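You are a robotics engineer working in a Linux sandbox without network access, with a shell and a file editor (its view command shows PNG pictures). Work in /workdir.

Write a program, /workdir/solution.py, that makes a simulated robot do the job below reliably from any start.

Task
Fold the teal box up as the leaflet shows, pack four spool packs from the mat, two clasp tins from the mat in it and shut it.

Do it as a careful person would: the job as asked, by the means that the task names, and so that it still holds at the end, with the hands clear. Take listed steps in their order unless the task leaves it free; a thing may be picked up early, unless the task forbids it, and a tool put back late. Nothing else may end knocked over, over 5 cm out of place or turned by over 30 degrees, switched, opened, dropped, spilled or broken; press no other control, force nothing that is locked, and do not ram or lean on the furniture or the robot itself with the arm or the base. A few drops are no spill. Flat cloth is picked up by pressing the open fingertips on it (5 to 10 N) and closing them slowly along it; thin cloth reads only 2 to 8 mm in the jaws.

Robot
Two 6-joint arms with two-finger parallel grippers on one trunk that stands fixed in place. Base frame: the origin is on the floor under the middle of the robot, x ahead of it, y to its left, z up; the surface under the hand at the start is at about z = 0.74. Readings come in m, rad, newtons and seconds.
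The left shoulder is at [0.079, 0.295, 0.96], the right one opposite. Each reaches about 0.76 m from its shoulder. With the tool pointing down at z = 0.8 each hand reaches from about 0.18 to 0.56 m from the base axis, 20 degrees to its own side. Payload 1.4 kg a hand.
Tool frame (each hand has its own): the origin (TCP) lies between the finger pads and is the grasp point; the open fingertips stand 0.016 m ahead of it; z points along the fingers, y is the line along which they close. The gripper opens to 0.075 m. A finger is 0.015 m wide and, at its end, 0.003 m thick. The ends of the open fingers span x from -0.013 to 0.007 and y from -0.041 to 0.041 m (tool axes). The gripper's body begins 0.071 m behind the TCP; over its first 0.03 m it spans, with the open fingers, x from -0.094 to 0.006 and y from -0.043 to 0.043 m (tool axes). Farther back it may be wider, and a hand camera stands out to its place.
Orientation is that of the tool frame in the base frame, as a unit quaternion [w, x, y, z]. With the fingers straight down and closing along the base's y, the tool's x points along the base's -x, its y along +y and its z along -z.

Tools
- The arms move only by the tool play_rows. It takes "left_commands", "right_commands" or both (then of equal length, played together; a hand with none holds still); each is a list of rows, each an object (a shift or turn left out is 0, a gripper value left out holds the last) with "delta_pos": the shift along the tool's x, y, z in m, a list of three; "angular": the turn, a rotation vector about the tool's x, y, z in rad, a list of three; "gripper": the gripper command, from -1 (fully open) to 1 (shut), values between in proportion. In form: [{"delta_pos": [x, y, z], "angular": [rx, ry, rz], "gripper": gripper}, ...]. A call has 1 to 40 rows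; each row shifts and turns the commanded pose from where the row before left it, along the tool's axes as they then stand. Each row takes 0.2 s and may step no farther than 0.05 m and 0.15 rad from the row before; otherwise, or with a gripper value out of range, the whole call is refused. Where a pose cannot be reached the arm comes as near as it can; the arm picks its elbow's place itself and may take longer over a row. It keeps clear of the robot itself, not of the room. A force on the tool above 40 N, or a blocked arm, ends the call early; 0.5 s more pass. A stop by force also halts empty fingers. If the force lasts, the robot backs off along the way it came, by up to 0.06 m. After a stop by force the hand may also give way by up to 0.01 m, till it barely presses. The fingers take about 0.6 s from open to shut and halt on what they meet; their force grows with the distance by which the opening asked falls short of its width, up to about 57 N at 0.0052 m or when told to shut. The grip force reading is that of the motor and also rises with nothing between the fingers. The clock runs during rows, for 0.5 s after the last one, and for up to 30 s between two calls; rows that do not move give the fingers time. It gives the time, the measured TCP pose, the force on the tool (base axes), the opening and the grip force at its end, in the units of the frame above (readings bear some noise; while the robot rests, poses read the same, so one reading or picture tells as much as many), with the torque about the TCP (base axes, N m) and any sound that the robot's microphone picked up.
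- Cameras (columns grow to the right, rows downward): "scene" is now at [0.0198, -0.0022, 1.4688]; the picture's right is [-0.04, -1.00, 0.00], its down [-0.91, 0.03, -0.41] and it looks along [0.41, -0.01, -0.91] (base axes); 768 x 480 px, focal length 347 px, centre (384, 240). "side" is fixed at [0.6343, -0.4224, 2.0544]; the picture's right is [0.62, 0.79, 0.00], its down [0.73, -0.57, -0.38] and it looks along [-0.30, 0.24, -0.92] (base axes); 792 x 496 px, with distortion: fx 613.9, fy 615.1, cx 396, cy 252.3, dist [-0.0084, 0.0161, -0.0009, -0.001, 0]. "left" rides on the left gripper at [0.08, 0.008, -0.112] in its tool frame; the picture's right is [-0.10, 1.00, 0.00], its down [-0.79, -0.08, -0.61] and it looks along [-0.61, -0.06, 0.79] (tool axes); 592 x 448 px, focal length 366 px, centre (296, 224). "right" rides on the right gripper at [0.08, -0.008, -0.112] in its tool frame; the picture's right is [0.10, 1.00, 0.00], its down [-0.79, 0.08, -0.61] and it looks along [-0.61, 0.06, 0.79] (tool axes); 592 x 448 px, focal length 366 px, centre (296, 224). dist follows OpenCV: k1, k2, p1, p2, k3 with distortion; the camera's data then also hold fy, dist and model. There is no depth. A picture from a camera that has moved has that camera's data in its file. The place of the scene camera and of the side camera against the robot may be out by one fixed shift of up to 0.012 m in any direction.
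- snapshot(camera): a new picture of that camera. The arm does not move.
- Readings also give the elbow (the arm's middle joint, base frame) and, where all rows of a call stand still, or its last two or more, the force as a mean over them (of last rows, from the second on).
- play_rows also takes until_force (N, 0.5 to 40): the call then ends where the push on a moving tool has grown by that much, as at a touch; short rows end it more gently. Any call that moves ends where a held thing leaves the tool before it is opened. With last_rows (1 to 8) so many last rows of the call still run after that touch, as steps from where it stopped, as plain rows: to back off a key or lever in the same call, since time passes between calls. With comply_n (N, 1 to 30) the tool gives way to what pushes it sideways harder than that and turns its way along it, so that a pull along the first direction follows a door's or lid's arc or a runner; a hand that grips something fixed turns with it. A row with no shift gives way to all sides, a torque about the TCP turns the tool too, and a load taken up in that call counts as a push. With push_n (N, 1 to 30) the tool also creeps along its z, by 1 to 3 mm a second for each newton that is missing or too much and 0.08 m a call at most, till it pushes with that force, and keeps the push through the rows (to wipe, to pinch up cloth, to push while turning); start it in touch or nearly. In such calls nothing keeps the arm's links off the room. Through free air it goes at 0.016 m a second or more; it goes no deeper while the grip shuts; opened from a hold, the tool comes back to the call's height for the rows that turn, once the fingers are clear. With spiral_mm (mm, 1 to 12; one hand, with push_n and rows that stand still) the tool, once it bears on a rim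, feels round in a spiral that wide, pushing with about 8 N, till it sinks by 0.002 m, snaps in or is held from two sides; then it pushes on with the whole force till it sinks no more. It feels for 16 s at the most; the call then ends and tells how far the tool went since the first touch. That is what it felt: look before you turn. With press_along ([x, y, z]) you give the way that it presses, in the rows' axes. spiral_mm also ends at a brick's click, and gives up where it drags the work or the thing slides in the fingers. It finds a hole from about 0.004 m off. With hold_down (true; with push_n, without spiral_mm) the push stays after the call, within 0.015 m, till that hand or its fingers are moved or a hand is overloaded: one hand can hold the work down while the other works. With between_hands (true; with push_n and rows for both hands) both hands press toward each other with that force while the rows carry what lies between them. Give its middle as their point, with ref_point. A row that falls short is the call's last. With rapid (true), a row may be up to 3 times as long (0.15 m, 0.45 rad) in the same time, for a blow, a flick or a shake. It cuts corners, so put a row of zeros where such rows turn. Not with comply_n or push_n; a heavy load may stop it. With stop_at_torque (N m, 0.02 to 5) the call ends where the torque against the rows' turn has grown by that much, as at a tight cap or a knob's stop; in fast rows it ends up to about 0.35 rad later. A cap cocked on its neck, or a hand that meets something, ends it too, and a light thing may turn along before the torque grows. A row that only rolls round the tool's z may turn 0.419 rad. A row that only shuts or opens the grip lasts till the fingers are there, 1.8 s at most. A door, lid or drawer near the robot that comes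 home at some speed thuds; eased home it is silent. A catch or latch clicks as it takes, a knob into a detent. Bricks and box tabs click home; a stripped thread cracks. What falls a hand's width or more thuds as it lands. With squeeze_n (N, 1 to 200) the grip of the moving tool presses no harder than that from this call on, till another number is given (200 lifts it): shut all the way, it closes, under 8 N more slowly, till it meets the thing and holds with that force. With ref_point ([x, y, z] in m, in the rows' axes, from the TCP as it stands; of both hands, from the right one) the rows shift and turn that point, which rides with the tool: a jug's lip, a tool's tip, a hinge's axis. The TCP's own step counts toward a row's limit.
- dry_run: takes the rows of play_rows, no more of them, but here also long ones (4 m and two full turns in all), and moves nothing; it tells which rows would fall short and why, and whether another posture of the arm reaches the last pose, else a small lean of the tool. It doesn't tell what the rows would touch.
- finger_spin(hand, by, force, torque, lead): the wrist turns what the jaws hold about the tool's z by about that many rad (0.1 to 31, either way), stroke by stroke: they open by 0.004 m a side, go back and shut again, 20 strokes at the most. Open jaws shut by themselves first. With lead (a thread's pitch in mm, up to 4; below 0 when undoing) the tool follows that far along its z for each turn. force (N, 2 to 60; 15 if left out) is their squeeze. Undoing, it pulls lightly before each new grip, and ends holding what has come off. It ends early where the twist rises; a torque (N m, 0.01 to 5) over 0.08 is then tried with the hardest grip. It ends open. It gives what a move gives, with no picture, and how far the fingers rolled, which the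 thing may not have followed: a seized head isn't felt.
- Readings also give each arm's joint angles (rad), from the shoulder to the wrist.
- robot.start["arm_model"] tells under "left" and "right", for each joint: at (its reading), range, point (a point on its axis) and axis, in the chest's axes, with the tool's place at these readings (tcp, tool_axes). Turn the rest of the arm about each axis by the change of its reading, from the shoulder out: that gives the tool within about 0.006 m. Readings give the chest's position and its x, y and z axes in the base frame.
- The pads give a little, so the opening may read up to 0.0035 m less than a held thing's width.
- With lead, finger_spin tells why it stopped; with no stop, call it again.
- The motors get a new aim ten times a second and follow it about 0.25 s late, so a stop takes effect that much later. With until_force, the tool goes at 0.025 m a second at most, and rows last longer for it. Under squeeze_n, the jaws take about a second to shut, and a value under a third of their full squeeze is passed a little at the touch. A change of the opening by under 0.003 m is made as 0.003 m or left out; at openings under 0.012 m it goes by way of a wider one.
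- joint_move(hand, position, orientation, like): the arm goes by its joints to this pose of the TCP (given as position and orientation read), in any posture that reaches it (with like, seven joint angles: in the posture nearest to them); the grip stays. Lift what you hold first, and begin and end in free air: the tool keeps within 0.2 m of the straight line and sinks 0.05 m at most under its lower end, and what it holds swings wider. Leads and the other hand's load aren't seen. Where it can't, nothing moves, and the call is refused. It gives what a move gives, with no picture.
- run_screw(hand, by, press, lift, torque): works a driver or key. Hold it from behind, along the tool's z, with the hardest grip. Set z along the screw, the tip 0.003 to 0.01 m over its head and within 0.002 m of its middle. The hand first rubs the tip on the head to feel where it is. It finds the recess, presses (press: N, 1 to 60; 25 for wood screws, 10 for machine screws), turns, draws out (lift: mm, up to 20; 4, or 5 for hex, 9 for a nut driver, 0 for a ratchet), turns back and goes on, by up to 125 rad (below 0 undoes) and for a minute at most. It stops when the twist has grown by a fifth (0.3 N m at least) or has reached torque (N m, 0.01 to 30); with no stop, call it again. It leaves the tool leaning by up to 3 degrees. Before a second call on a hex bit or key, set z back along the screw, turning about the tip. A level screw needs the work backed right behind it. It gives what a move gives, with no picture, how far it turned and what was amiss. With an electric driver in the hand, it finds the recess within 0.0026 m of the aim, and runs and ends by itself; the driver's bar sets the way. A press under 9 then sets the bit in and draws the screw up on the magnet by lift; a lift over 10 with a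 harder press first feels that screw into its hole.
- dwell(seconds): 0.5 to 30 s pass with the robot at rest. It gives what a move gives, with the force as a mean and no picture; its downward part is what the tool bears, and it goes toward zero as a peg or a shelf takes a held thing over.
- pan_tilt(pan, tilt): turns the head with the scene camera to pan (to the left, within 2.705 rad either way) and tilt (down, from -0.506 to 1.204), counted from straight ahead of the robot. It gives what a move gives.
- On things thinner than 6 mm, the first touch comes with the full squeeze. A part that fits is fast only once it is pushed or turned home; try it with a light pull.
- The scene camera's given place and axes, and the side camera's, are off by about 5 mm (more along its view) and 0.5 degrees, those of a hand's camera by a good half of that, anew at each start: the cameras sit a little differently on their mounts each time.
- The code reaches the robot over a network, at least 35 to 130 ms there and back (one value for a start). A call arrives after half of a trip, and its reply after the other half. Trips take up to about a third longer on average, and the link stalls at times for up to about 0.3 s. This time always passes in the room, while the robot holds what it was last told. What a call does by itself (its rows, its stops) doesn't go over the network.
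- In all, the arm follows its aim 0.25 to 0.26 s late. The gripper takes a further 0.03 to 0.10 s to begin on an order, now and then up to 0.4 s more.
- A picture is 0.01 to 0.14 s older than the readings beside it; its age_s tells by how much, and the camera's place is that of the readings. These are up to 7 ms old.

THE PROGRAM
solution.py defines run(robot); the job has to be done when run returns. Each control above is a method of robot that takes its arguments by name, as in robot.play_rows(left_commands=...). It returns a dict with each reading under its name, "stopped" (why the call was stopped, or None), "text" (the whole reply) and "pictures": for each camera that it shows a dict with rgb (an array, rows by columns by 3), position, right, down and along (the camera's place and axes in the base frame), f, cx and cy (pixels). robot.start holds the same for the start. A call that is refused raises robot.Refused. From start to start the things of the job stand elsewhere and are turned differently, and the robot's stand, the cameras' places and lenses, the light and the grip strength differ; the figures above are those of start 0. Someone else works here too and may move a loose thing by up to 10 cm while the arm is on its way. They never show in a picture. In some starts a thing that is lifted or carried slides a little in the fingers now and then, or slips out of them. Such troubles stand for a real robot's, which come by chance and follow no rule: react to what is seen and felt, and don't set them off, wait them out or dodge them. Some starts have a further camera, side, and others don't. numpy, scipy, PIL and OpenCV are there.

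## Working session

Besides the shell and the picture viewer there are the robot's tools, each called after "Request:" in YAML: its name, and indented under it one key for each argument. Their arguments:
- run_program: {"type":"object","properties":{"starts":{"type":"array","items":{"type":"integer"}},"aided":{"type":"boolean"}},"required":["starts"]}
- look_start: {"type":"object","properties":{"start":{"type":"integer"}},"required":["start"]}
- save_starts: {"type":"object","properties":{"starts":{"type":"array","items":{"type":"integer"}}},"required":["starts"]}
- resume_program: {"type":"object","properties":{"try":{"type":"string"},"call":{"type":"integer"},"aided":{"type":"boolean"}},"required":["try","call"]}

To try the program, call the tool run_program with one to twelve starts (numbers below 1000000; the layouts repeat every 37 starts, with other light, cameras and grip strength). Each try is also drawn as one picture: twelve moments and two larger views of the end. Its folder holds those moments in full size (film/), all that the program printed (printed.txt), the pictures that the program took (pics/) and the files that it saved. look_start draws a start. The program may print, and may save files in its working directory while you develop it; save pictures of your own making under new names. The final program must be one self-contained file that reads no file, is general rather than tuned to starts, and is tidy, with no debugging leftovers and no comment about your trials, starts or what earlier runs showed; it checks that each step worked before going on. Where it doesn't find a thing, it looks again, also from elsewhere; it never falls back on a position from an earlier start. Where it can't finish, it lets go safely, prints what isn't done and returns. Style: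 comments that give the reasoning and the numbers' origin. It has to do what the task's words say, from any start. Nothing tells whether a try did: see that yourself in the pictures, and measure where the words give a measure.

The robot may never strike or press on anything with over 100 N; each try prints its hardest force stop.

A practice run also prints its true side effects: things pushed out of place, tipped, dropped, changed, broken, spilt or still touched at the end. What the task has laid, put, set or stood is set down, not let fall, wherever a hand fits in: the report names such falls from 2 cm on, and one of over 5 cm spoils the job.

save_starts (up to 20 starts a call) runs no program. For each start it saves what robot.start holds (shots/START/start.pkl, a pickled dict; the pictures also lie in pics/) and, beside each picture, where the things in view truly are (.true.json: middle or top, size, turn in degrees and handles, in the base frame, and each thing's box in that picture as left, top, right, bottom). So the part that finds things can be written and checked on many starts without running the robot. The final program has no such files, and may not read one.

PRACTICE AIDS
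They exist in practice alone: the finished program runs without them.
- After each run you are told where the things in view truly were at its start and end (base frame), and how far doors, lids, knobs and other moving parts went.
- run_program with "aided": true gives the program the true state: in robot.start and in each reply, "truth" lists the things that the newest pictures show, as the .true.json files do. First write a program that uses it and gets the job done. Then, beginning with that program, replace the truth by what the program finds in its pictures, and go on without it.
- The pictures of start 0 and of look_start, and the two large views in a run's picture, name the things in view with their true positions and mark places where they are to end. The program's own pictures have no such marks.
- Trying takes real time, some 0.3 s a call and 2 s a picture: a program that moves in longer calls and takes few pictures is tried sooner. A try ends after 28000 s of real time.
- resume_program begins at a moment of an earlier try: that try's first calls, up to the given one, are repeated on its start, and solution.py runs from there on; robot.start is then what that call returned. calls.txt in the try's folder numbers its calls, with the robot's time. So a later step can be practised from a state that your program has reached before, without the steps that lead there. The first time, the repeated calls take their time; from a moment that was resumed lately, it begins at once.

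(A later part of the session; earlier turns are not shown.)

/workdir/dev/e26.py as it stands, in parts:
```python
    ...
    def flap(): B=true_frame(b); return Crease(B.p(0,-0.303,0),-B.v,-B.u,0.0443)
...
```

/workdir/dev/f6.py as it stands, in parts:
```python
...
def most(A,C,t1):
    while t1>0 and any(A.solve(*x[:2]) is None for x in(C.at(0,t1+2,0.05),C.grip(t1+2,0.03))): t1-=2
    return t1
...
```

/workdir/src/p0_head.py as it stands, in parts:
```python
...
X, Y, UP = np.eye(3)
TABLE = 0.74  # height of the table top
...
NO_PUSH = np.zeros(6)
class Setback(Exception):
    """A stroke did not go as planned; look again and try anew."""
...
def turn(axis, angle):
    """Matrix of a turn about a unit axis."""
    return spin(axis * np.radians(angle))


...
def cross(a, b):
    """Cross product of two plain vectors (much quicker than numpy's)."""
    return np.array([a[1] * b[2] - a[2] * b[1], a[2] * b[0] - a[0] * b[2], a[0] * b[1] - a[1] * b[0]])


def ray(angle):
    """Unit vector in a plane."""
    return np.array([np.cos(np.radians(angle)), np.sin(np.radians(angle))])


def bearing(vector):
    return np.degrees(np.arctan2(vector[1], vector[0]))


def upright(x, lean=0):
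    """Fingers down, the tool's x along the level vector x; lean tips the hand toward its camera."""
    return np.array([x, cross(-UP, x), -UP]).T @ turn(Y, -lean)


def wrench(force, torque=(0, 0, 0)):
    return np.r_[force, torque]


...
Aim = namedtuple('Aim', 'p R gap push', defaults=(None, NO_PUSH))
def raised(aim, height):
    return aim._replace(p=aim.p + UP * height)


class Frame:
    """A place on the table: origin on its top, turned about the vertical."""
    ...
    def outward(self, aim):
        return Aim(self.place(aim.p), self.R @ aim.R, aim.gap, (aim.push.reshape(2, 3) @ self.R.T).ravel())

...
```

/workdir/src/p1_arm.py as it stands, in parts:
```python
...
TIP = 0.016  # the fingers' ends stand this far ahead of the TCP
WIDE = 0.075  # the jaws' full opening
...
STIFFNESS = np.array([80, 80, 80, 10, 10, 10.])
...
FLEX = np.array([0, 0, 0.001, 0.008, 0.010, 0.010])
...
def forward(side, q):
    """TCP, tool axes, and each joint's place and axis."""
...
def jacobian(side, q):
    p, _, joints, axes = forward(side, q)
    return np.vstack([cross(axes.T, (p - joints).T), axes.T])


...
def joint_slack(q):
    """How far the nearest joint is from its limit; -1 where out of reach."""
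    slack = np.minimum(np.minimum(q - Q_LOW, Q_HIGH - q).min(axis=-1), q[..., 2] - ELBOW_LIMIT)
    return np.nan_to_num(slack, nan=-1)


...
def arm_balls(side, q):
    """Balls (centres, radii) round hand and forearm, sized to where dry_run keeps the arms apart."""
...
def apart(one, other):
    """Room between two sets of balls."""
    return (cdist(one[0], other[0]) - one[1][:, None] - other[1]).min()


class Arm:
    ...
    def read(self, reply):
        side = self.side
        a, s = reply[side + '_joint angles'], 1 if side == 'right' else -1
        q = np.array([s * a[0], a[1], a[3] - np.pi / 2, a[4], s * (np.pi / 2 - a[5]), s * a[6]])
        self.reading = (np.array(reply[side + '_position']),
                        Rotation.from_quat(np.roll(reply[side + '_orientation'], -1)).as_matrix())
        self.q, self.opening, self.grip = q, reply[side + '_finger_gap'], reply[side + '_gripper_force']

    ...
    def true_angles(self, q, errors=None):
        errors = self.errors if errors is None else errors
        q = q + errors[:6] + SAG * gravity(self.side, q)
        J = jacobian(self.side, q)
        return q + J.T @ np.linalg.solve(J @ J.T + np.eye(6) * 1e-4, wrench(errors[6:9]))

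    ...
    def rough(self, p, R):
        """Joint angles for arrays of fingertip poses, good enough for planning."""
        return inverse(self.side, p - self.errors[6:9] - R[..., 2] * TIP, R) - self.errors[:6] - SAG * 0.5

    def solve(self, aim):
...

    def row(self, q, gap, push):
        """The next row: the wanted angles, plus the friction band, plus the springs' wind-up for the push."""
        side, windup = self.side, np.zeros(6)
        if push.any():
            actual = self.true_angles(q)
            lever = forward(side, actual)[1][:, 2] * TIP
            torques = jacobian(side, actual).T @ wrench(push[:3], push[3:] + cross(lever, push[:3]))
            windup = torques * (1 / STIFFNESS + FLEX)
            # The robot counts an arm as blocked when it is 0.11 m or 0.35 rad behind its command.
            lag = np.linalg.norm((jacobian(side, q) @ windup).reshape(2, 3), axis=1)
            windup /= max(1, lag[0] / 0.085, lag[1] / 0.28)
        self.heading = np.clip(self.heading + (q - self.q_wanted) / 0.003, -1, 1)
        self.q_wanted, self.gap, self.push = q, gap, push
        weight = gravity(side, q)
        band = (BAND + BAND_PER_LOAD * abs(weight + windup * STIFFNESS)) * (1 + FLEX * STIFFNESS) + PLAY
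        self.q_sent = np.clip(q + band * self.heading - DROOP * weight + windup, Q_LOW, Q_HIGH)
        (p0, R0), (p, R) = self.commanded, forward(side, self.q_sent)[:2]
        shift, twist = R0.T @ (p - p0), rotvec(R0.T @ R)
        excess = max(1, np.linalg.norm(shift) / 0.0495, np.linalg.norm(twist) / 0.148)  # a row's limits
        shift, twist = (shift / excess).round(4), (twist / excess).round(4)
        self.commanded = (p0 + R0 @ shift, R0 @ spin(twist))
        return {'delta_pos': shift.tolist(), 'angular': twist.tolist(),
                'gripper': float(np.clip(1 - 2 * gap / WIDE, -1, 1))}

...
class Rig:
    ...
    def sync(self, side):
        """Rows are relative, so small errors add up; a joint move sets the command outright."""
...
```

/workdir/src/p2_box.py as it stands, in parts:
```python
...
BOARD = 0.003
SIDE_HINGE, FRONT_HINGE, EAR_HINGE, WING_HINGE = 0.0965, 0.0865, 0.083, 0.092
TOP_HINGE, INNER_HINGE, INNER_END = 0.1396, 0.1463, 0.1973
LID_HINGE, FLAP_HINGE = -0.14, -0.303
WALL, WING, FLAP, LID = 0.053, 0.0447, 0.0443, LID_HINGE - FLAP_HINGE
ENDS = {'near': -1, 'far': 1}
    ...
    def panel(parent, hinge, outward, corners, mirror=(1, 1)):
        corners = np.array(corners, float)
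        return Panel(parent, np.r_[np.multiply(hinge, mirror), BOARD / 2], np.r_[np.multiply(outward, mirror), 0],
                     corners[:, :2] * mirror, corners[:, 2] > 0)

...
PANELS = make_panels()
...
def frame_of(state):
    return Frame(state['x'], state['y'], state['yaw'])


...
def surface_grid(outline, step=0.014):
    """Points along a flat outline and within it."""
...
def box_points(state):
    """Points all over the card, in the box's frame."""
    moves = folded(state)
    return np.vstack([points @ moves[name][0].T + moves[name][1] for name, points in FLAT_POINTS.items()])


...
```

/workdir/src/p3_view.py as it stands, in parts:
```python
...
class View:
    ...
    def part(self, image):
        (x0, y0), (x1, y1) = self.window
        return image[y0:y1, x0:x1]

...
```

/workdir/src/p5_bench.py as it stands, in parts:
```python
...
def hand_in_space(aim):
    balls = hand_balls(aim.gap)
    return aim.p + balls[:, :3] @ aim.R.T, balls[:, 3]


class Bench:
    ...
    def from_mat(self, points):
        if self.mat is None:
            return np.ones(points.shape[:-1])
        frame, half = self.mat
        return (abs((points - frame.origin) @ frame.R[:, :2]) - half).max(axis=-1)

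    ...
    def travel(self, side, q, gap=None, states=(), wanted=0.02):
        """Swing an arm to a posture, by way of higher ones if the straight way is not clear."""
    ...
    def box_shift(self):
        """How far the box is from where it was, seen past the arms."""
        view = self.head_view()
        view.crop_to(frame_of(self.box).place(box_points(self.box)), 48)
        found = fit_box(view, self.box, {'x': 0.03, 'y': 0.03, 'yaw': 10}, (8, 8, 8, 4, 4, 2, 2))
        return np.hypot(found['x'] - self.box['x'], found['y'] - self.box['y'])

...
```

```bash
cd /workdir; cat > src/p6_plan.py <<'E'


# ------------------------------------------------------------------- planning

# A step is a stroke for one or two hands, written in the box's frame. ways lists for each hand how
# it may stand to the work, casts which arms may take the parts, leaves the state it is to leave.
Step = namedtuple('Step', 'name stroke ways casts leaves')
# cost: how much less a way is liked; flip: which way along a hinge the camera points.
Way = namedtuple('Way', 'cost flip lean spot', defaults=(1, 0, None))
Choice = namedtuple('Choice', 'score margin pose cast ways')
EITHER_HAND, EITHER_WAY_ROUND = [('right',), ('left',)], [('right', 'left'), ('left', 'right')]
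# The hand's outermost balls: fingertips, the corners of its body, camera and wrist.
HULL = np.array([(0, 0, -0.004, 0.004), (-0.045, 0, -0.046, 0.008), (0.08, 0, -0.13, 0.024), (-0.044, 0, -0.18, 0.045)]
                + [(x, y, -0.1, 0.018) for x in (-0.078, -0.01) for y in (-0.04, 0.04)])


class Understudy:
    """Stands in for a hand while a stroke is planned: it notes each aim and always gets there."""

    def __init__(self, way, cast, script):
        self.way, self.cast, self.script, self.aim = way, cast, script, None

    def come(self, aim):
        self.go([aim])

    def go(self, aims, partner=None, **_):
        if partner:
            self.cast[self is self.cast[0]].go([partner])
        for aim in aims:
            self.aim = aim._replace(gap=self.aim.gap) if aim.gap is None else aim
            self.script.append([hand.aim for hand in self.cast])

    def pose(self):
        return self.aim

    def relax(self):
        pass

    def clicks(self):
        return 2


class Hand:
    """A hand at work on the box; its aims and poses are in the box's frame."""

    def __init__(self, bench, side, way, cast, wary):
        self.bench, self.arm, self.way, self.cast, self.wary = bench, bench.arms[side], way, cast, wary
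        self.frame, self.aim = frame_of(bench.box), None

    def come(self, aim):
        self.bench.travel(self.arm.side, self.arm.solve(self.frame.outward(aim)), aim.gap)
        self.bench.rig.sync(self.arm.side)
        first, self.aim = not any(hand.aim for hand in self.cast), aim
        if first and self.wary and self.bench.box_shift() > 0.012:
            raise Setback('the box seems to have been moved')

    def go(self, aims, partner=None, **options):
        """partner: an aim for the other hand, reached at the same time."""
        moves = {self: aims, self.cast[self is self.cast[0]]: [partner]} if partner else {self: aims}
        self.bench.rig.go({hand.arm.side: [self.frame.outward(aim) for aim in own] for hand, own in moves.items()},
                          **options)
        for hand, own in moves.items():
            hand.aim = own[-1]

    def pose(self):
        return self.frame.inward(self.arm.pose())

    def relax(self):
        """End a squeeze: the next opening counts from where the jaws are."""
        self.arm.gap = self.arm.opening

    def clicks(self):
        return self.bench.rig.heard.count('click')


def rehearse(step, ways):
    """The stroke as a list of moments, each with the aim of every hand (None while it is parked)."""
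    cast, script = [], []
    cast += [Understudy(way, cast, script) for way in ways]
    step.stroke(*cast)
    return script


def key_moments(script):
    def differ(a, b):
        if a is None or b is None:
            return a is not b
        return np.linalg.norm(a.p - b.p) > 0.012 or abs(a.R - b.R).max() > 0.1 or abs(a.push - b.push).max() > 4

    keys = [0]
    for k, moment in enumerate(script):
        if any(map(differ, moment, script[keys[-1]])):
            keys.append(k)
    return keys


def placed(points, poses):
    """Points of the box's frame in the base frame, for an array of box poses (x, y, yaw)."""
    turns = Rotation.from_rotvec(np.radians(poses[:, 2:]) * UP).as_matrix()
    return np.c_[poses[:, :2], np.full(len(poses), TABLE)][:, None] + points @ turns.transpose(0, 2, 1), turns


# A margin of 1 is ample: 0.12 rad to the joints' limits, 0.015 m of room, 0.02 m to the table's edge.

def hand_margins(bench, arm, aims, poses):
    aims = list({id(aim): aim for aim in aims if aim}.values())
    p, turns = placed(np.array([aim.p for aim in aims]), poses)
    margins = joint_slack(arm.rough(p, turns[:, None] @ np.array([aim.R for aim in aims]))).min(axis=1) / 0.12
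    within = margins > 0
    if within.any():
        balls = placed(np.vstack([aim.p + HULL[:, :3] @ aim.R.T for aim in aims]), poses[within])[0]
        room = (bench.room(balls) - np.tile(HULL[:, 3], len(aims))).min(axis=1)
        margins[within] = np.minimum(margins[within], room / 0.015)
        # Fingertips that touch down or press need the table under them.
        feet = [tip for aim in aims for s in (-0.5, 0.5) for tip in [aim.p + aim.R[:, 1] * aim.gap * s]
                if tip[2] < 0.005 or aim.push[2] < -2.5]
        if feet:
            footing = bench.footing(placed(np.array(feet), poses[within])[0]).min(axis=1)
            margins[within] = np.minimum(margins[within], footing / 0.02)
    return margins


def box_margins(bench, poses):
    """The box has to lie on the table, clear of the mat, the items and the leaflet."""
    points = box_points(bench.box)
    corners = cv2.convexHull(points[:, :2].astype(np.float32))[:, 0]
    rim = surface_grid(corners, 0.03)
    rim = placed(rim[[cv2.pointPolygonTest(corners, p[:2].tolist(), True) < 0.002 for p in rim]], poses)[0]
    weight = placed(points.mean(axis=0)[None], poses)[0][:, 0]
    return np.minimum(np.minimum(bench.room(rim), bench.from_mat(rim)).min(axis=1) / 0.015,
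                      (weight[:, 0] - bench.edge - 0.015) / 0.02)


def arms_margin(one, other):
    """Of two arms' balls at the same moments; the robot keeps their commanded poses apart."""
    return min([apart(a, b) for own, others in zip(one, other) if own and others for a, b in zip(own, others)],
               default=1) / 0.02


def worth(margin):
    return np.minimum(margin, 1) + 0.15 * np.clip(margin - 1, 0, 1)


def best_choice(bench, step, poses, costs, limits):
    """The best pose of the box with cast and ways; costs and limits (of the margin) go with the poses."""
    usual = [ways[0] for ways in step.ways]
    keys = key_moments(rehearse(step, usual))
    parts = [[[script[k][role] for k in keys] for way in ways
              for script in [rehearse(step, usual[:role] + [way] + usual[role + 1:])]]
             for role, ways in enumerate(step.ways)]
    margins = np.array([[limits] * len(usual)] * len(step.casts), object).tolist()
    bounds = []
    for c, cast in enumerate(step.casts):
        bound = np.full(len(poses), np.inf)
        for role, side in enumerate(cast):
            margins[c][role] = np.full((len(parts[role]), len(poses)), -9.)
            useful = bound > 0
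            for w, aims in enumerate(parts[role] if useful.any() else []):
                margins[c][role][w, useful] = np.minimum(hand_margins(bench, bench.arms[side], aims, poses[useful]),
                                                         limits[useful])
            dislike = np.array([[way.cost] for way in step.ways[role]])
            bound = np.minimum(bound, (worth(margins[c][role]) - dislike).max(axis=0))
        bounds.append(bound - costs)

    def balls(side, aims, frame):
        arm, found = bench.arms[side], {None: None}
        for aim in aims:
            if aim and id(aim) not in found:
                p, R, _, push = frame.outward(aim)
                q = arm.rough(p, R)
                found[id(aim)] = arm_balls(side, q + arm.windup(q, push)), arm_balls(side, q + arm.errors[:6])
        return [found[aim and id(aim)] for aim in aims]

    best = Choice(-np.inf, -9, None, None, None)
    for flat in np.argsort(-np.ravel(bounds))[:60]:
        c, n = divmod(flat, len(poses))
        if bounds[c][n] <= max(best.score + 0.02, -costs[n]):
            continue
        cast, frame = step.casts[c], Frame(*poses[n])
        ranked = [sorted(((worth(m) - way.cost, m, w) for w, (way, m) in enumerate(zip(ways, own[:, n])) if m > 0),
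                         reverse=True)[:count] for ways, own, count in zip(step.ways, margins[c], (3, 24))]
        bodies = [{w: balls(side, part[w], frame) for *_, w in own} for side, part, own in zip(cast, parts, ranked)
                  if len(cast) > 1]
        for picks in product(*ranked):
            chosen = [w for *_, w in picks]
            margin = min(m for _, m, _ in picks)
            ways = [own[w] for own, w in zip(step.ways, chosen)]
            cost = costs[n] + sum(way.cost for way in ways)
            if bodies and worth(margin) - cost > best.score:
                margin = min(margin, arms_margin(*(own[w] for own, w in zip(bodies, chosen))))
            if margin > 0 and worth(margin) - cost > best.score:
                best = Choice(worth(margin) - cost, margin, poses[n], cast, ways)
    return best


def pose_of(state):
    return np.array([state['x'], state['y'], state['yaw']])


def plan(bench, step, may_move):
    """Gives the step to do now and how: this one, or one that slides the box to a better place for it."""
    here = pose_of(bench.box)
    staying = best_choice(bench, step, here[None], np.zeros(1), np.full(1, 9.))
    if staying.score > 0.55 or not may_move:
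        return step, staying
    mover = slide(bench.box, here)
    turns = np.arange(-75, 76, 7.5) if mover.name == 'carry' else [0]
    poses = np.array(list(product(np.arange(bench.edge + 0.02, 0.6, 0.015), np.arange(-0.42, 0.03, 0.02), turns)))
    poses = np.vstack([here, poses + (0, 0, here[2])])
    room = box_margins(bench, poses)
    # The way there has to be clear, and one grip has to reach both its ends.
    passing = np.min([box_margins(bench, here + (poses - here) * k) for k in (0.3, 0.6)], axis=0)
    grips = np.array([hand_margins(bench, bench.arms[side], [aim for aim, in rehearse(mover, [way])], poses)
                      for side in SIDES for way in mover.ways[0]])
    direct = (np.minimum(grips, grips[:, :1]).max(axis=0) > 0.25) & (passing > min(room[0], 0.2) - 0.1)
    far = np.linalg.norm((poses - here) * (1, 1, 0.003), axis=1)
    fit = room > 0.3
    moving = best_choice(bench, step, poses[fit], (0.3 + far + 0.3 * ~direct)[fit], room[fit] + 0.3)
    if moving.score <= staying.score or not (fit & direct).any():
        return step, staying
    stages = poses[fit & direct]
    mover = slide(bench.box, stages[np.linalg.norm((stages - moving.pose) * (1, 1, 0.003), axis=1).argmin()])
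    return mover, best_choice(bench, mover, here[None], np.zeros(1), np.full(1, 9.))
E
python3 - <<'E'
s=open('/workdir/src/p6_plan.py').read()
s=s.replace("    margins = np.array([[limits] * len(usual)] * len(step.casts), object).tolist()\n    bounds = []\n","    margins, bounds = [[] for _ in step.casts], []\n")
s=s.replace("            margins[c][role] = np.full((len(parts[role]), len(poses)), -9.)","            margins[c].append(np.full((len(parts[role]), len(poses)), -9.))")
open('/workdir/src/p6_plan.py','w').write(s)
s=open('/workdir/src/p1_arm.py').read()
a=s.index("    def row(self"); b=s.index("        self.heading = np.clip(self.heading")
s=s[:a]+'''    def windup(self, q, push):
        """How far beyond these angles the command has to lie for the joints' springs to give a push."""
        if not push.any():
            return np.zeros(6)
        actual = self.true_angles(q)
        lever = forward(self.side, actual)[1][:, 2] * TIP
        torques = jacobian(self.side, actual).T @ wrench(push[:3], push[3:] + cross(lever, push[:3]))
        windup = torques * (1 / STIFFNESS + FLEX)
        # The robot counts an arm as blocked when it is 0.11 m or 0.35 rad behind its command.
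        lag = np.linalg.norm((jacobian(self.side, q) @ windup).reshape(2, 3), axis=1)
        return windup / max(1, lag[0] / 0.085, lag[1] / 0.28)

    def row(self, q, gap, push):
        """The next row: the wanted angles, plus the friction band, plus the springs' wind-up."""
        side, windup = self.side, self.windup(q, push)
'''+s[b:]
open('/workdir/src/p1_arm.py','w').write(s)
E
cat > src/p7_fold.py <<'E'


# -------------------------------------------------------------------- strokes

PAD = 0.003  # the fingertips stand this much farther apart than the opening reads
OPEN = WIDE + PAD
AXLE = np.array([0, BOARD / 2])
SINK = -0.004  # aiming this far into what is touched covers the error of the hand's height
GENTLY = 0.004  # m a row at touch-down; faster, the knock reads near the 40 N stop
# A crease yields at about 0.2 N m, a fresh one at half as much again. Held for 5 s, it then
# rests at 0.59 of the angle it was bent to: a right angle takes 152 degrees.
HOLD = 25  # rows


class Crease:
    """A hinge line on the table and how a hand stands to it, with its jaws closing across the line.

    Points and forces in the plane across it are (outward, up). A tilt lifts the outer finger.
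    """

    def __init__(self, place, outward, length, way):
        self.origin, self.outward, self.length = np.r_[place, 0], np.r_[outward, 0], length
        self.axis, self.flip = cross(self.outward, UP), way.flip
        self.R = upright(self.axis * way.flip, way.lean)

    def space(self, vector):
        return self.outward * vector[0] + UP * vector[1]

    def jaws(self, inner, outer, on_inner=(0, 0), on_outer=(0, 0), shut=None):
        """Both fingertips and the force that each is to give; shut: a span to ask for instead of theirs."""
        across, a, b = np.subtract(outer, inner), self.space(on_inner), self.space(on_outer)
        gap = max(0, (np.hypot(*across) if shut is None else shut) - PAD)
        return Aim(self.origin + self.space(inner + across / 2), turn(self.axis, bearing(across)) @ self.R, gap,
                   wrench(a + b, cross(self.space(across / 2), b - a)))

    def finger(self, outer, tilt, force=(0, 0), span=PAD):
        """Only the outer fingertip works."""
        return self.jaws(outer - span * ray(tilt), outer, on_outer=force)

    def pinch(self, depth, tilt, span, height=SINK, press=0, pull=0, share=1, shut=None):
        """The inner fingertip presses on the card, depth inside the hinge."""
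        inner, force = np.array([-depth, BOARD + height + 0.002 * max(0, ray(tilt)[1])]), np.array([-pull, -press])
        return self.jaws(inner, inner + span * ray(tilt), force * (1 + share) / 2, force * (1 - share) / 2, shut)

    def astride(self, tilt, radius, span=PAD, press=0):
        """The panel lies between the fingers and along them, their tips at a radius from the hinge."""
        along, half = ray(90 + tilt), ray(tilt) * span / 2
        middle, force = AXLE + radius * along, -press * (along + (0, 1)) / 4
        return self.jaws(middle - half, middle + half, force, force)

    def tips(self, hand):
        """Where the inner and the outer fingertip are."""
        p, R, gap, _ = hand.pose()
        half = -self.flip * R[:, 1] * (gap + PAD) / 2
        return [np.array([(tip - self.origin) @ self.outward, tip[2]]) for tip in (p - half, p + half)]

    def measure(self, hand):
        """Depth, tilt and span, as pinch takes them."""
        inner, outer = self.tips(hand)
        return -inner[0], bearing(outer - inner), np.hypot(*(outer - inner))


def land(hand, crease, depth, span, press, over=0):
    """Set the inner fingertip on the card and the outer one on the table; gives depth and tilt."""
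    tilt = -np.degrees(BOARD / span)
    hand.come(crease.pinch(depth, tilt, span, 0.035 + over))
    hand.go([crease.pinch(depth, tilt, span, 0.008)], speed=0.01)
    depth -= crease.measure(hand)[0] - depth  # friction leaves the tips some mm off; now that can be read
    hand.go([crease.pinch(depth, tilt, span), crease.pinch(depth, tilt, span, press=press, share=0.3)], speed=GENTLY)
    return crease.measure(hand)[0], tilt


def let_go(hand, crease, press):
    depth, tilt, span = crease.measure(hand)
    depth = max(depth, 0)
    hand.relax()
    hand.go([crease.pinch(depth, tilt * 0.8, min(OPEN, span + 0.025), press=press / 3),
             crease.pinch(depth + 0.004, tilt / 2, OPEN, 0.004), crease.pinch(depth + 0.008, 0, OPEN, 0.012),
             crease.pinch(depth + 0.008, 0, OPEN, 0.06)], closing=0.012, turning=0.14, squeeze_n=200)


def prise(hand, crease, span, press, squeeze, pull, shut_by, top):
    """Lift a flat panel by friction on its cut edge, while the inner fingertip keeps the card down."""
    depth, tilt = land(hand, crease, span - crease.length - 0.0065, span, press)
    shut = depth + crease.length - shut_by
    hand.go([crease.pinch(depth, tilt, span, press=press, pull=pull, share=0.3, shut=shut)] * 3,
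            closing=0.005, squeeze_n=squeeze)
    depth, _, span = crease.measure(hand)
    hand.go([crease.pinch(depth, t, span, press=press, pull=pull, shut=shut) for t in np.arange(tilt + 1, top, 1.3)],
            closing=1, squeeze_n=squeeze)


def crack(hand, crease):
    """Take a fresh crease over its peak; the long pinch bears more before the edge slips."""
    prise(hand, crease, min(OPEN, crease.length + 0.03), press=19, squeeze=14, pull=4, shut_by=0.012, top=15)
    let_go(hand, crease, 19)


def lift(hand, crease, angle, top=42):
    """With the inner fingertip in the crease itself, the panel turns with the hand like a gripped bar."""
    rise = crease.length * ray(angle)
    _, tilt = land(hand, crease, 0.008, crease.length + 0.016, 6, rise[1])
    span = rise[0] - 0.002
    grip = {'press': 14, 'pull': 3, 'shut': span - 0.002}
    hand.go([crease.pinch(0, tilt, span + 0.003, press=6, pull=1, share=0.6)]
            + [crease.pinch(-0.002, tilt, span, **grip)] * 3, closing=0.0045, squeeze_n=12)
    depth, _, span = crease.measure(hand)
    aims = [crease.pinch(depth, t, span, **grip) for t in np.linspace(tilt, top, 16)[1:]]
    hand.go(aims + aims[-1:] * 8, closing=1, squeeze_n=12)
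    let_go(hand, crease, 14)


def overbend(hand, crease, radius, top):
    """Holding the upright panel by its faces, lay it over inward and come back."""
    aims = [crease.astride(t, radius, press=5) for t in np.linspace(0, top, 14)]
    hand.go(aims + aims[-1:] * HOLD, turning=0.11)
    hand.go([crease.astride(top / 2, radius, press=2), crease.astride(0, radius + 0.002),
             crease.astride(0, radius + 0.004, 0.043), crease.astride(0, crease.length + 0.025, 0.043)],
            speed=0.02, turning=0.12, closing=0.012)


def erect(hand, crease, angle, top):
    """Shut the jaws round a slanting panel while rising: its edge rides up the outer finger."""
    out, up = crease.length * ray(angle)
    overlap, span = min(0.026, up - 0.001), out + 0.02
    height = up - 0.001 - overlap
    hand.come(crease.pinch(0.008, -2, span, 0.03 + up))
    hand.go([crease.pinch(0.008, -2, span, height + 0.008)], speed=0.01)
    depth = 0.016 - crease.measure(hand)[0]
    hand.go([crease.pinch(depth, -2, span, height - 0.001, press=0 if height > 0 else 3)], speed=0.003)
    aims = []
    for now in np.r_[np.arange(span - 0.004, 0.004, -0.0035), PAD]:
        edge = crease.length * ray(max(angle, bearing((now - PAD, overlap))))
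        outer = min(edge[0] + BOARD / 2, (out + now) / 2 + 0.002)
        aims.append(crease.pinch(now - outer, -2, now, edge[1] - overlap - 0.007, press=4, share=0))
    hand.go(aims, closing=1, squeeze_n=200)
    overbend(hand, crease, crease.length - overlap - 0.003, top)


def take_upright(hand, crease, radius, squeeze=200):
    hand.come(crease.astride(0, crease.length + 0.025, 0.048))
    hand.go([crease.astride(0, radius, 0.048), crease.astride(0, radius)], closing=0.012, squeeze_n=squeeze)


def outer_panel(name, state, tries):
    """The next step for a side wall, a wing or the flap."""
    s, angle = ENDS.get(name.split()[0]), state.get(name, 0)
    line = {'wall': lambda: ((s * SIDE_HINGE, 0), (s, 0), WALL), 'wing': lambda: ((s * WING_HINGE, -0.236), (s, 0), WING),
            'flap': lambda: ((-0.02, FLAP_HINGE), (0, -1), FLAP)}[name.split()[-1]]()
    # The flap only has to lead into the box; it gets its last bend as the lid shuts.
    top = 22 if name == 'flap' else 61 + (2 * tries if angle > 60 else 0)

    def stroke(hand):
        crease = Crease(*line, hand.way)
        if angle < 4 and tries % 2 == 0:
            crack(hand, crease)
        elif angle < 17:  # any flatter, and the jaws of erect jam on the edge
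            lift(hand, crease, max(angle, 5))
        elif angle < 60:
            erect(hand, crease, angle, top)
        else:
            take_upright(hand, crease, crease.length / 2)
            overbend(hand, crease, crease.length / 2, top)

    ways = [Way(lean / 300, flip, lean) for flip in (1, -1) for lean in (0, 15, 30)]
    return Step(name, stroke, [ways], EITHER_HAND, {name: angle + 12 if angle < 17 else 0.59 * (90 + top)})


def pin_ways(spots, state):
    """Shut fingers that press on one of these spots, from any side that the box leaves free."""
    card, ways = cKDTree(box_points(state)), []
    for spot, heading, lean in product(spots, range(0, 360, 60), (12, 30)):
        aim = Aim(np.array(spot), upright(np.r_[ray(heading), 0], lean), 0)
        centres, radii = hand_in_space(aim)
        if (card.query(centres)[0] - radii)[centres[:, 2] > spot[2] + 0.015].min() > 0.006:
            ways.append(Way(lean / 600, spot=aim))
    return ways


def pin(hand, aim, press):
    hand.come(raised(aim, 0.08))
    hand.go([raised(aim, 0.008)], speed=0.012)
    hand.go([raised(aim, SINK), raised(aim, SINK)._replace(push=wrench(-UP * press))], speed=GENTLY)


def unpin(hand):
    aim = hand.aim._replace(push=NO_PUSH)
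    hand.go([aim, raised(aim, 0.08)], speed=0.02)


def fold_ear(name, state, tries):
    """Grip the ear by its faces and roll the wrist, while the other hand keeps the blank from turning."""
    end, which, _ = name.split()
    s, t = ENDS[end], 1 if which == 'front' else -1
    corner, wall, angle = np.array([s * SIDE_HINGE, t * EAR_HINGE, BOARD / 2]), state[end + ' wall'], state.get(name, 0)
    top = 153 + (4 * tries if angle > 60 else 0)

    def stroke(hand, helper):
        flip, lean = hand.way.flip, hand.way.lean

        def on_ear(wall, angle, gap=0, height=0, torque=0):
            tilt = turn(Y * -s, wall)
            up, inward = tilt @ X * s, tilt @ UP
            along = Y * t * ray(angle)[0] + inward * ray(angle)[1]
            # The fingers widen toward the tool's -x; that side has to stay clear of the wall.
            p = corner + up * (0.029 + height) + along * (0.05 if flip > 0 else 0.043)
            R = np.array([along * flip, cross(-up, along * flip), -up]).T @ turn(Y, -lean)
            return Aim(p, R, gap, wrench((0, 0, 0), cross(Y * t, inward) * torque))

        hand.come(on_ear(wall, angle, 0.04, 0.045))
        pin(helper, helper.way.spot, 11)
        hand.go([on_ear(wall, angle, 0.04)] + [on_ear(wall, angle)] * 2, closing=0.012, squeeze_n=200)
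        aims = [on_ear(87, a, torque=0.25) for a in np.arange(top, angle, -6)[::-1]]
        hand.go(aims + aims[-1:] * HOLD, turning=0.12)
        hand.go([on_ear(87, a) for a in np.linspace(top, 90, 8)] + [on_ear(87, 90, 0.025), on_ear(87, 90, 0.025, 0.045)],
                turning=0.14, closing=0.012)
        unpin(helper)

    grips = [Way(0.02 * (flip < 0) + lean / 400, flip, lean) for flip in (1, -1) for lean in (0, 10, 20)]
    spots = [(x, y, BOARD) for x in (-0.055, 0.055) for y in (0.175, 0.12, -0.19, -0.27)
             if np.hypot(x - corner[0], y - corner[1]) > 0.095]
    return Step(name, stroke, [grips, pin_ways(spots, state)], EITHER_WAY_ROUND, {name: 0.59 * top})


# The front is a chain of three panels. Its strokes are made from outside by a hand that leans
# far out (LOW), so that its finger gets under the card and the edge slides along it.
LOW = -50
FRONT = TOP_HINGE - FRONT_HINGE
FRONT_WAYS = [Way(0, -1, 20), Way(0.1, -1, 8), Way(0.1, -1, 30)]
RIGHT_AND_LEFT, LEFT_AND_RIGHT = [('right', 'left')], [('left', 'right')]


def crease_wall_top(state):
    """A fresh crease of the wall top would not yield later. One hand prises up the inner wall with
    its fingertip just behind that crease; the other gets under the edge and takes it further."""
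    length = INNER_END - TOP_HINGE

    def stroke(hand, helper):
        own = Crease((-0.02, TOP_HINGE), (0, 1), length, hand.way)
        beside = Crease((0.052, TOP_HINGE), (0, 1), length, helper.way)

        def free(tip):
            return beside.finger(np.array(tip), LOW, span=0.025)

        def under(angle, share):
            tip = AXLE + length * ray(angle) + BOARD / 2 * ray(angle - 90) - 0.013 * ray(max(angle, 90 + LOW))
            return beside.finger(tip, LOW, share * 4.7 * ray(angle + 90), 0.025)

        helper.come(free((0.11, 0.07)))
        prise(hand, own, OPEN, press=17, squeeze=12, pull=3, shut_by=0.01, top=17)
        helper.go([free((0.075, 0.02)), free((0.066, 0.006))])
        helper.go([free((0.052, 0.006)), under(20, 0), under(24, 0.7)], speed=0.008)
        depth, _, span = own.measure(hand)
        helper.go([under(30, 1)], partner=own.pinch(depth + 0.003, 17, span + 0.007, press=17, pull=1),
                  speed=0.008, closing=1, squeeze_n=200)
        helper.go([under(angle, 1.1) for angle in np.linspace(33, 56, 7)] + [under(56, 1.1)] * 15)
        helper.go([under(45, 0.5), under(25, 0), free((0.075, 0.012)), free((0.11, 0.09))])
        depth = own.measure(hand)[0]
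        hand.go([own.pinch(depth, 0, OPEN, 0.002), own.pinch(depth, 0, OPEN, 0.07)])

    return Step('wall top', stroke, [FRONT_WAYS, [Way(0, -1, 0), Way(0.1, -1, 15)]], RIGHT_AND_LEFT,
                {'front wall': state.get('front wall', 0), 'wall top': 28, 'inner wall': 0})


BRACE_WAYS = [Way(0, -1, 24), Way(0.05, -1, 33), Way(0.1, -1, 12)]


def brace(hand):
    """One fingertip pins the base, the other keeps the near wall from being pushed open."""
    crease = Crease((-SIDE_HINGE, -0.035), (-1, 0), WALL, hand.way)
    hand.come(crease.pinch(0.051, 0, OPEN, 0.085))
    hand.go([crease.pinch(0.051, 0, OPEN, 0.008)], speed=0.012)
    hand.go([crease.pinch(0.051, 3, OPEN), crease.pinch(0.051, 3, OPEN, press=16)], speed=GENTLY)
    depth = crease.measure(hand)[0]
    hand.go([crease.pinch(depth, 3, depth + PAD, press=16)])
    return crease


def unbrace(hand, crease):
    depth = crease.measure(hand)[0]
    clear = crease.pinch(depth, 0, OPEN, 0.004)
    back = -clear.R[:, 2] * (1, 1, 0)
    hand.go([crease.pinch(depth, 0, OPEN, -0.002), clear, clear._replace(p=clear.p + UP * 0.07 + back * 0.03),
             clear._replace(p=clear.p + UP * 0.09 + back * 0.12)], closing=0.012)


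def fold_front_over(state):
    """One finger sweeps the whole front up against the ears, and the wall top on over them."""
    start, length = state.get('front wall', 0), INNER_END - TOP_HINGE
    bent = state.get('wall top', 0) + state.get('inner wall', 0)

    def tip(wall, top):
        return (AXLE + FRONT * ray(wall) + length * ray(wall + top) + 0.004 * ray(wall + top - 90)
                - 0.0137 * ray(max(wall + top, 90 + LOW)))

    def stroke(hand, helper):
        crease = Crease((-0.02, FRONT_HINGE), (0, 1), FRONT, hand.way)
        braced = brace(helper)
        first = np.array([tip(start, bent)[0], max(0.006, tip(start, bent)[1] - 0.01)])
        hand.come(crease.finger(first + (0.06, 0.08), LOW, span=0.025))
        hand.go([crease.finger(first + shift, LOW, span=0.025) for shift in ((0.04, 0.01), (0.025, 0), (0, 0))])
        stages = [(15, bent + 18, 4), (40, bent + 20, 3.5), (65, bent + 20, 3.5), (88, bent + 20, 3.5),
                  (90, max(60, bent + 20), 5), (90, 80, 6), (90, 97, 6), (90, 108, 6.5)]
        last, trim = (start, bent), np.zeros(2)
        for *angles, force in (stage for stage in stages if stage[0] > start):
            hand.go([crease.finger(tip(wall, top), LOW, force * ray(wall + top + 90) + trim, 0.025 if wall < 30 else PAD)
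                     for wall, top in np.linspace(last, angles, 4)[1:]], closing=0.01)
            # The creases' forces are only roughly known; what is missing shows as a lag of the finger.
            last, trim = angles, np.clip(trim + 120 * (tip(*angles) - crease.tips(hand)[1]), -2, 2)
        hand.go([crease.finger(tip(*last), LOW, 6.5 * ray(sum(last) + 90) + trim)] * 15)
        hand.go([crease.finger(tip(88, 70), LOW, 3 * ray(250)), crease.finger(tip(70, 60), LOW, 2 * ray(220)),
                 crease.finger(tip(50, 52), LOW), crease.finger(tip(50, 52) + (0.04, 0.03), LOW)])
        unbrace(helper, braced)

    return Step('front wall', stroke, [FRONT_WAYS, BRACE_WAYS], LEFT_AND_RIGHT,
                {'front wall': 52, 'wall top': 56, 'inner wall': 5})


def squeeze_home(hand, crease):
    """The tabs scrape over the base into their slots: squeeze at the very bottom till both click."""
    before = hand.clicks()
    for inner, tilt, push in (((-0.03, 0.018), -10, (5, -3)), ((-0.031, 0.01), -4, (4, -3))):
        outer = inner + ray(tilt) * (BOARD / 2 - inner[0]) / ray(tilt)[0]
        hand.go([crease.jaws(inner, outer, push, (-4, 0))], speed=0.006, closing=0.007)
    out = crease.tips(hand)[1][0]
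    for spans in [(0.024, 0.019, 0.015, 0.012, 0.009, PAD, PAD)] + [(0.009, 0.012, 0.015, 0.009, PAD)] * 3:
        for span in spans if hand.clicks() < before + 2 or spans[0] > 0.02 else ():
            aim = crease.jaws((out - max(span, 0.01), 0.009), (out, 0.009), shut=span)._replace(push=wrench(-UP * 3))
            hand.go([aim] * 3, squeeze_n=200)
    # Wide open, lest an inner wall that did not catch hooks on the finger.
    aim = aim._replace(gap=0.065, push=NO_PUSH)
    hand.go([aim, raised(aim, 0.09)])


def tuck_front(state):
    """The outer finger stands the front wall up, the inner one folds the inner wall down over the ears."""
    start = min(state['front wall'], 66)

    def tip(wall):
        return AXLE + FRONT * ray(wall) + BOARD / 2 * ray(wall - 90) - 0.012 * ray(max(wall, 90 + LOW))

    def stroke(hand, helper):
        crease = Crease((0, FRONT_HINGE), (0, 1), FRONT, hand.way)
        braced = brace(helper)
        first = np.maximum(tip(start) - (0, 0.008), 0.006)
        hand.come(crease.finger(first + (0.05, 0.08), LOW, span=OPEN))
        hand.go([crease.finger(first + shift, LOW, span=OPEN) for shift in ((0.04, 0.03), (0.025, 0), (0, 0))])
        trim = np.zeros(2)
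        for walls in (np.linspace(start, 70, 4), np.linspace(70, 86, 4)):
            hand.go([crease.finger(tip(wall), LOW, 4.4 * ray(wall + 90) + trim, OPEN) for wall in walls[1:]])
            trim = np.clip(trim + 150 * (tip(walls[-1]) - crease.tips(hand)[1]), -3, 3)
        lift_by = trim[1]
        # slope: of the inner wall, below level. Past 90 the front wall would lever the ears inward.
        for slope, wall, force in ((-30, 87, 0), (-15, 87, 1), (0, 88, 3), (15, 89, 6), (30, 90, 7), (45, 90, 7)):
            ridge = AXLE + FRONT * ray(wall) - (INNER_HINGE - TOP_HINGE) * ray(min(slope, 5))
            inner = ridge - np.interp(slope, (0, 56), (0.03, 0.034)) * ray(slope) + BOARD / 2 * ray(90 + slope)
            across, normal = ray(np.interp(slope, (-25, 0, 30, 60), (LOW, -36, -24, -12))), ray(wall - 90)
            outer = inner + across * ((AXLE - inner) @ normal + BOARD / 2) / (across @ normal)
            on_inner = force * ray(slope - 90)
            # The outer finger gives what is then missing of the front crease's 0.2 N m.
            on_outer = max(0, (0.2 - inner[0] * on_inner[1] + inner[1] * on_inner[0]) / max(0.03, outer[1]))
            on_outer = -on_outer * normal * np.interp(slope, (0, 55), (1, 0.7)) + (0, lift_by)
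            hand.go([crease.jaws(inner, outer, on_inner, on_outer)], closing=0.007)
            lift_by = np.clip(lift_by + 150 * (outer - crease.tips(hand)[1])[1], -6, 3)
        unbrace(helper, braced)
        squeeze_home(hand, crease)

    return Step('inner wall', stroke, [FRONT_WAYS, BRACE_WAYS], LEFT_AND_RIGHT,
                {'front wall': 90, 'wall top': 84, 'inner wall': 96})


def seat_front(state):
    """For an inner wall that is down but has not caught."""
    def stroke(hand):
        crease = Crease((0, FRONT_HINGE), (0, 1), FRONT, hand.way)
        hand.come(crease.jaws((-0.048, 0.085), (0.015, 0.085)))
        hand.go([crease.jaws((-0.048, 0.02), (0.015, 0.018))], speed=0.01)
        squeeze_home(hand, crease)

    ways = [Way(lean / 300, flip, lean) for flip in (1, -1) for lean in (10, 20)]
    return Step('tabs', stroke, [ways], EITHER_HAND, {'front wall': 90, 'wall top': 84, 'inner wall': 96})


def lid_end(wall, lid):
    """Where the lid ends, seen from the back wall's hinge."""
    return AXLE + (-FRONT_HINGE - LID_HINGE) * ray(wall) + LID * ray(wall + lid)


def raise_back_wall(state):
    """Lift the lid by its flap while the other hand pins the base: the back wall's crease bears the most."""
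    def stroke(hand, helper):
        crease = Crease((-0.02, -FRONT_HINGE), (0, -1), FLAP, hand.way)

        def holding(wall, tilt, radius=0.022, span=PAD, share=1):
            middle, half = lid_end(wall, wall / 10) + radius * ray(90 + tilt), ray(tilt) * span / 2
            return crease.jaws(middle - half, middle + half, *[share * 0.7 * ray(wall + 90)] * 2)

        start, tilt = state.get('back wall', 0), np.clip(state['flap'] - 90, -12, 10)
        hand.come(holding(start, tilt, 0.07, 0.05, 0))
        pin(helper, helper.way.spot, 11)
        hand.go([holding(start, tilt, span=0.05, share=0), holding(start, 0, share=0)], closing=0.012, squeeze_n=200)
        aims = [holding(wall, np.interp(wall, (35, 88), (10, 38))) for wall in np.linspace(start, 88, 23)]
        hand.go(aims + aims[-1:] * 15)
        hand.go([holding(75, 45), holding(62, 30, share=0.3), holding(52, 25, share=0),
                 holding(52, 25, span=0.043, share=0), holding(52, 25, 0.075, 0.043, 0)], closing=0.012)
        unpin(helper)

    spots = [(x, y, BOARD) for x in (-0.04, 0.04) for y in (0, 0.025)]
    grips = [Way(0, 1, 22), Way(0.05, 1, 10), Way(0.05, 1, 32)]
    return Step('back wall', stroke, [grips, pin_ways(spots, state)], RIGHT_AND_LEFT,
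                {'back wall': 35, 'lid': 0, 'flap': state['flap']})


def slide(state, target):
    """Take the box to a pose by an upright side wall; a flat blank is dragged, and cannot be turned."""
    here, there = frame_of(state), Frame(*target)
    walls = [s for end, s in ENDS.items() if state.get(end + ' wall', 0) > 60]

    def moved(aim, share):
        between = Frame(*(pose_of(state) + (target - pose_of(state)) * share))
        return here.inward(between.outward(aim))

    def carry(hand):
        s, y = hand.way.spot
        crease = Crease((s * SIDE_HINGE, y), (s, 0), WALL, hand.way)
        hand.come(crease.astride(0, 0.075, 0.04))
        hand.go([crease.astride(0, 0.032, 0.04), crease.astride(0, 0.032)], closing=0.01, squeeze_n=25)
        hand.go([moved(crease.astride(0, 0.032), share) for share in np.linspace(0.2, 1, 5)], speed=0.012, turning=0.05)
        hand.go([moved(crease.astride(0, radius, 0.034), 1) for radius in (0.032, 0.08)], closing=0.01, squeeze_n=200)

    def drag(hand):
        # The fingertips hold on card a little better than card holds on the table, and need that much push.
        aim, course = raised(hand.way.spot, SINK), here.R.T @ (there.origin - here.origin)
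        push = wrench(12 * (0.5 * course / max(np.linalg.norm(course), 0.001) - UP))
        pin(hand, hand.way.spot, 12)
        hand.go([moved(aim, share)._replace(push=push) for share in (0, 0.5, 1, 1)], speed=0.008)
        unpin(hand)

    leaves = dict(zip(('x', 'y', 'yaw'), target))
    if walls:
        ways = [Way(lean / 300 + abs(y), flip, lean, (s, y)) for s in walls for y in (0, -0.035, 0.035)
                for flip in (1, -1) for lean in (0, 22)]
        return Step('carry', carry, [ways], EITHER_HAND, leaves)
    spots = [(x, -0.06, BOARD) for x in (-0.04, 0.04)]
    return Step('drag', drag, [pin_ways(spots, state)], EITHER_HAND, leaves)
E
python3 - <<'E'
s=open('/workdir/src/p7_fold.py').read()
s=s.replace('''    s, angle = ENDS.get(name.split()[0]), state.get(name, 0)
    line = {'wall': lambda: ((s * SIDE_HINGE, 0), (s, 0), WALL), 'wing': lambda: ((s * WING_HINGE, -0.236), (s, 0), WING),
            'flap': lambda: ((-0.02, FLAP_HINGE), (0, -1), FLAP)}[name.split()[-1]]()
''','''    angle, panel = state.get(name, 0), PANELS[name]
    line = panel.hinge[:2], panel.outward[:2], {'wall': WALL, 'wing': WING, 'flap': FLAP}[name.split()[-1]]
''')
open('/workdir/src/p7_fold.py','w').write(s)
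E
```

```text
(no output)
```

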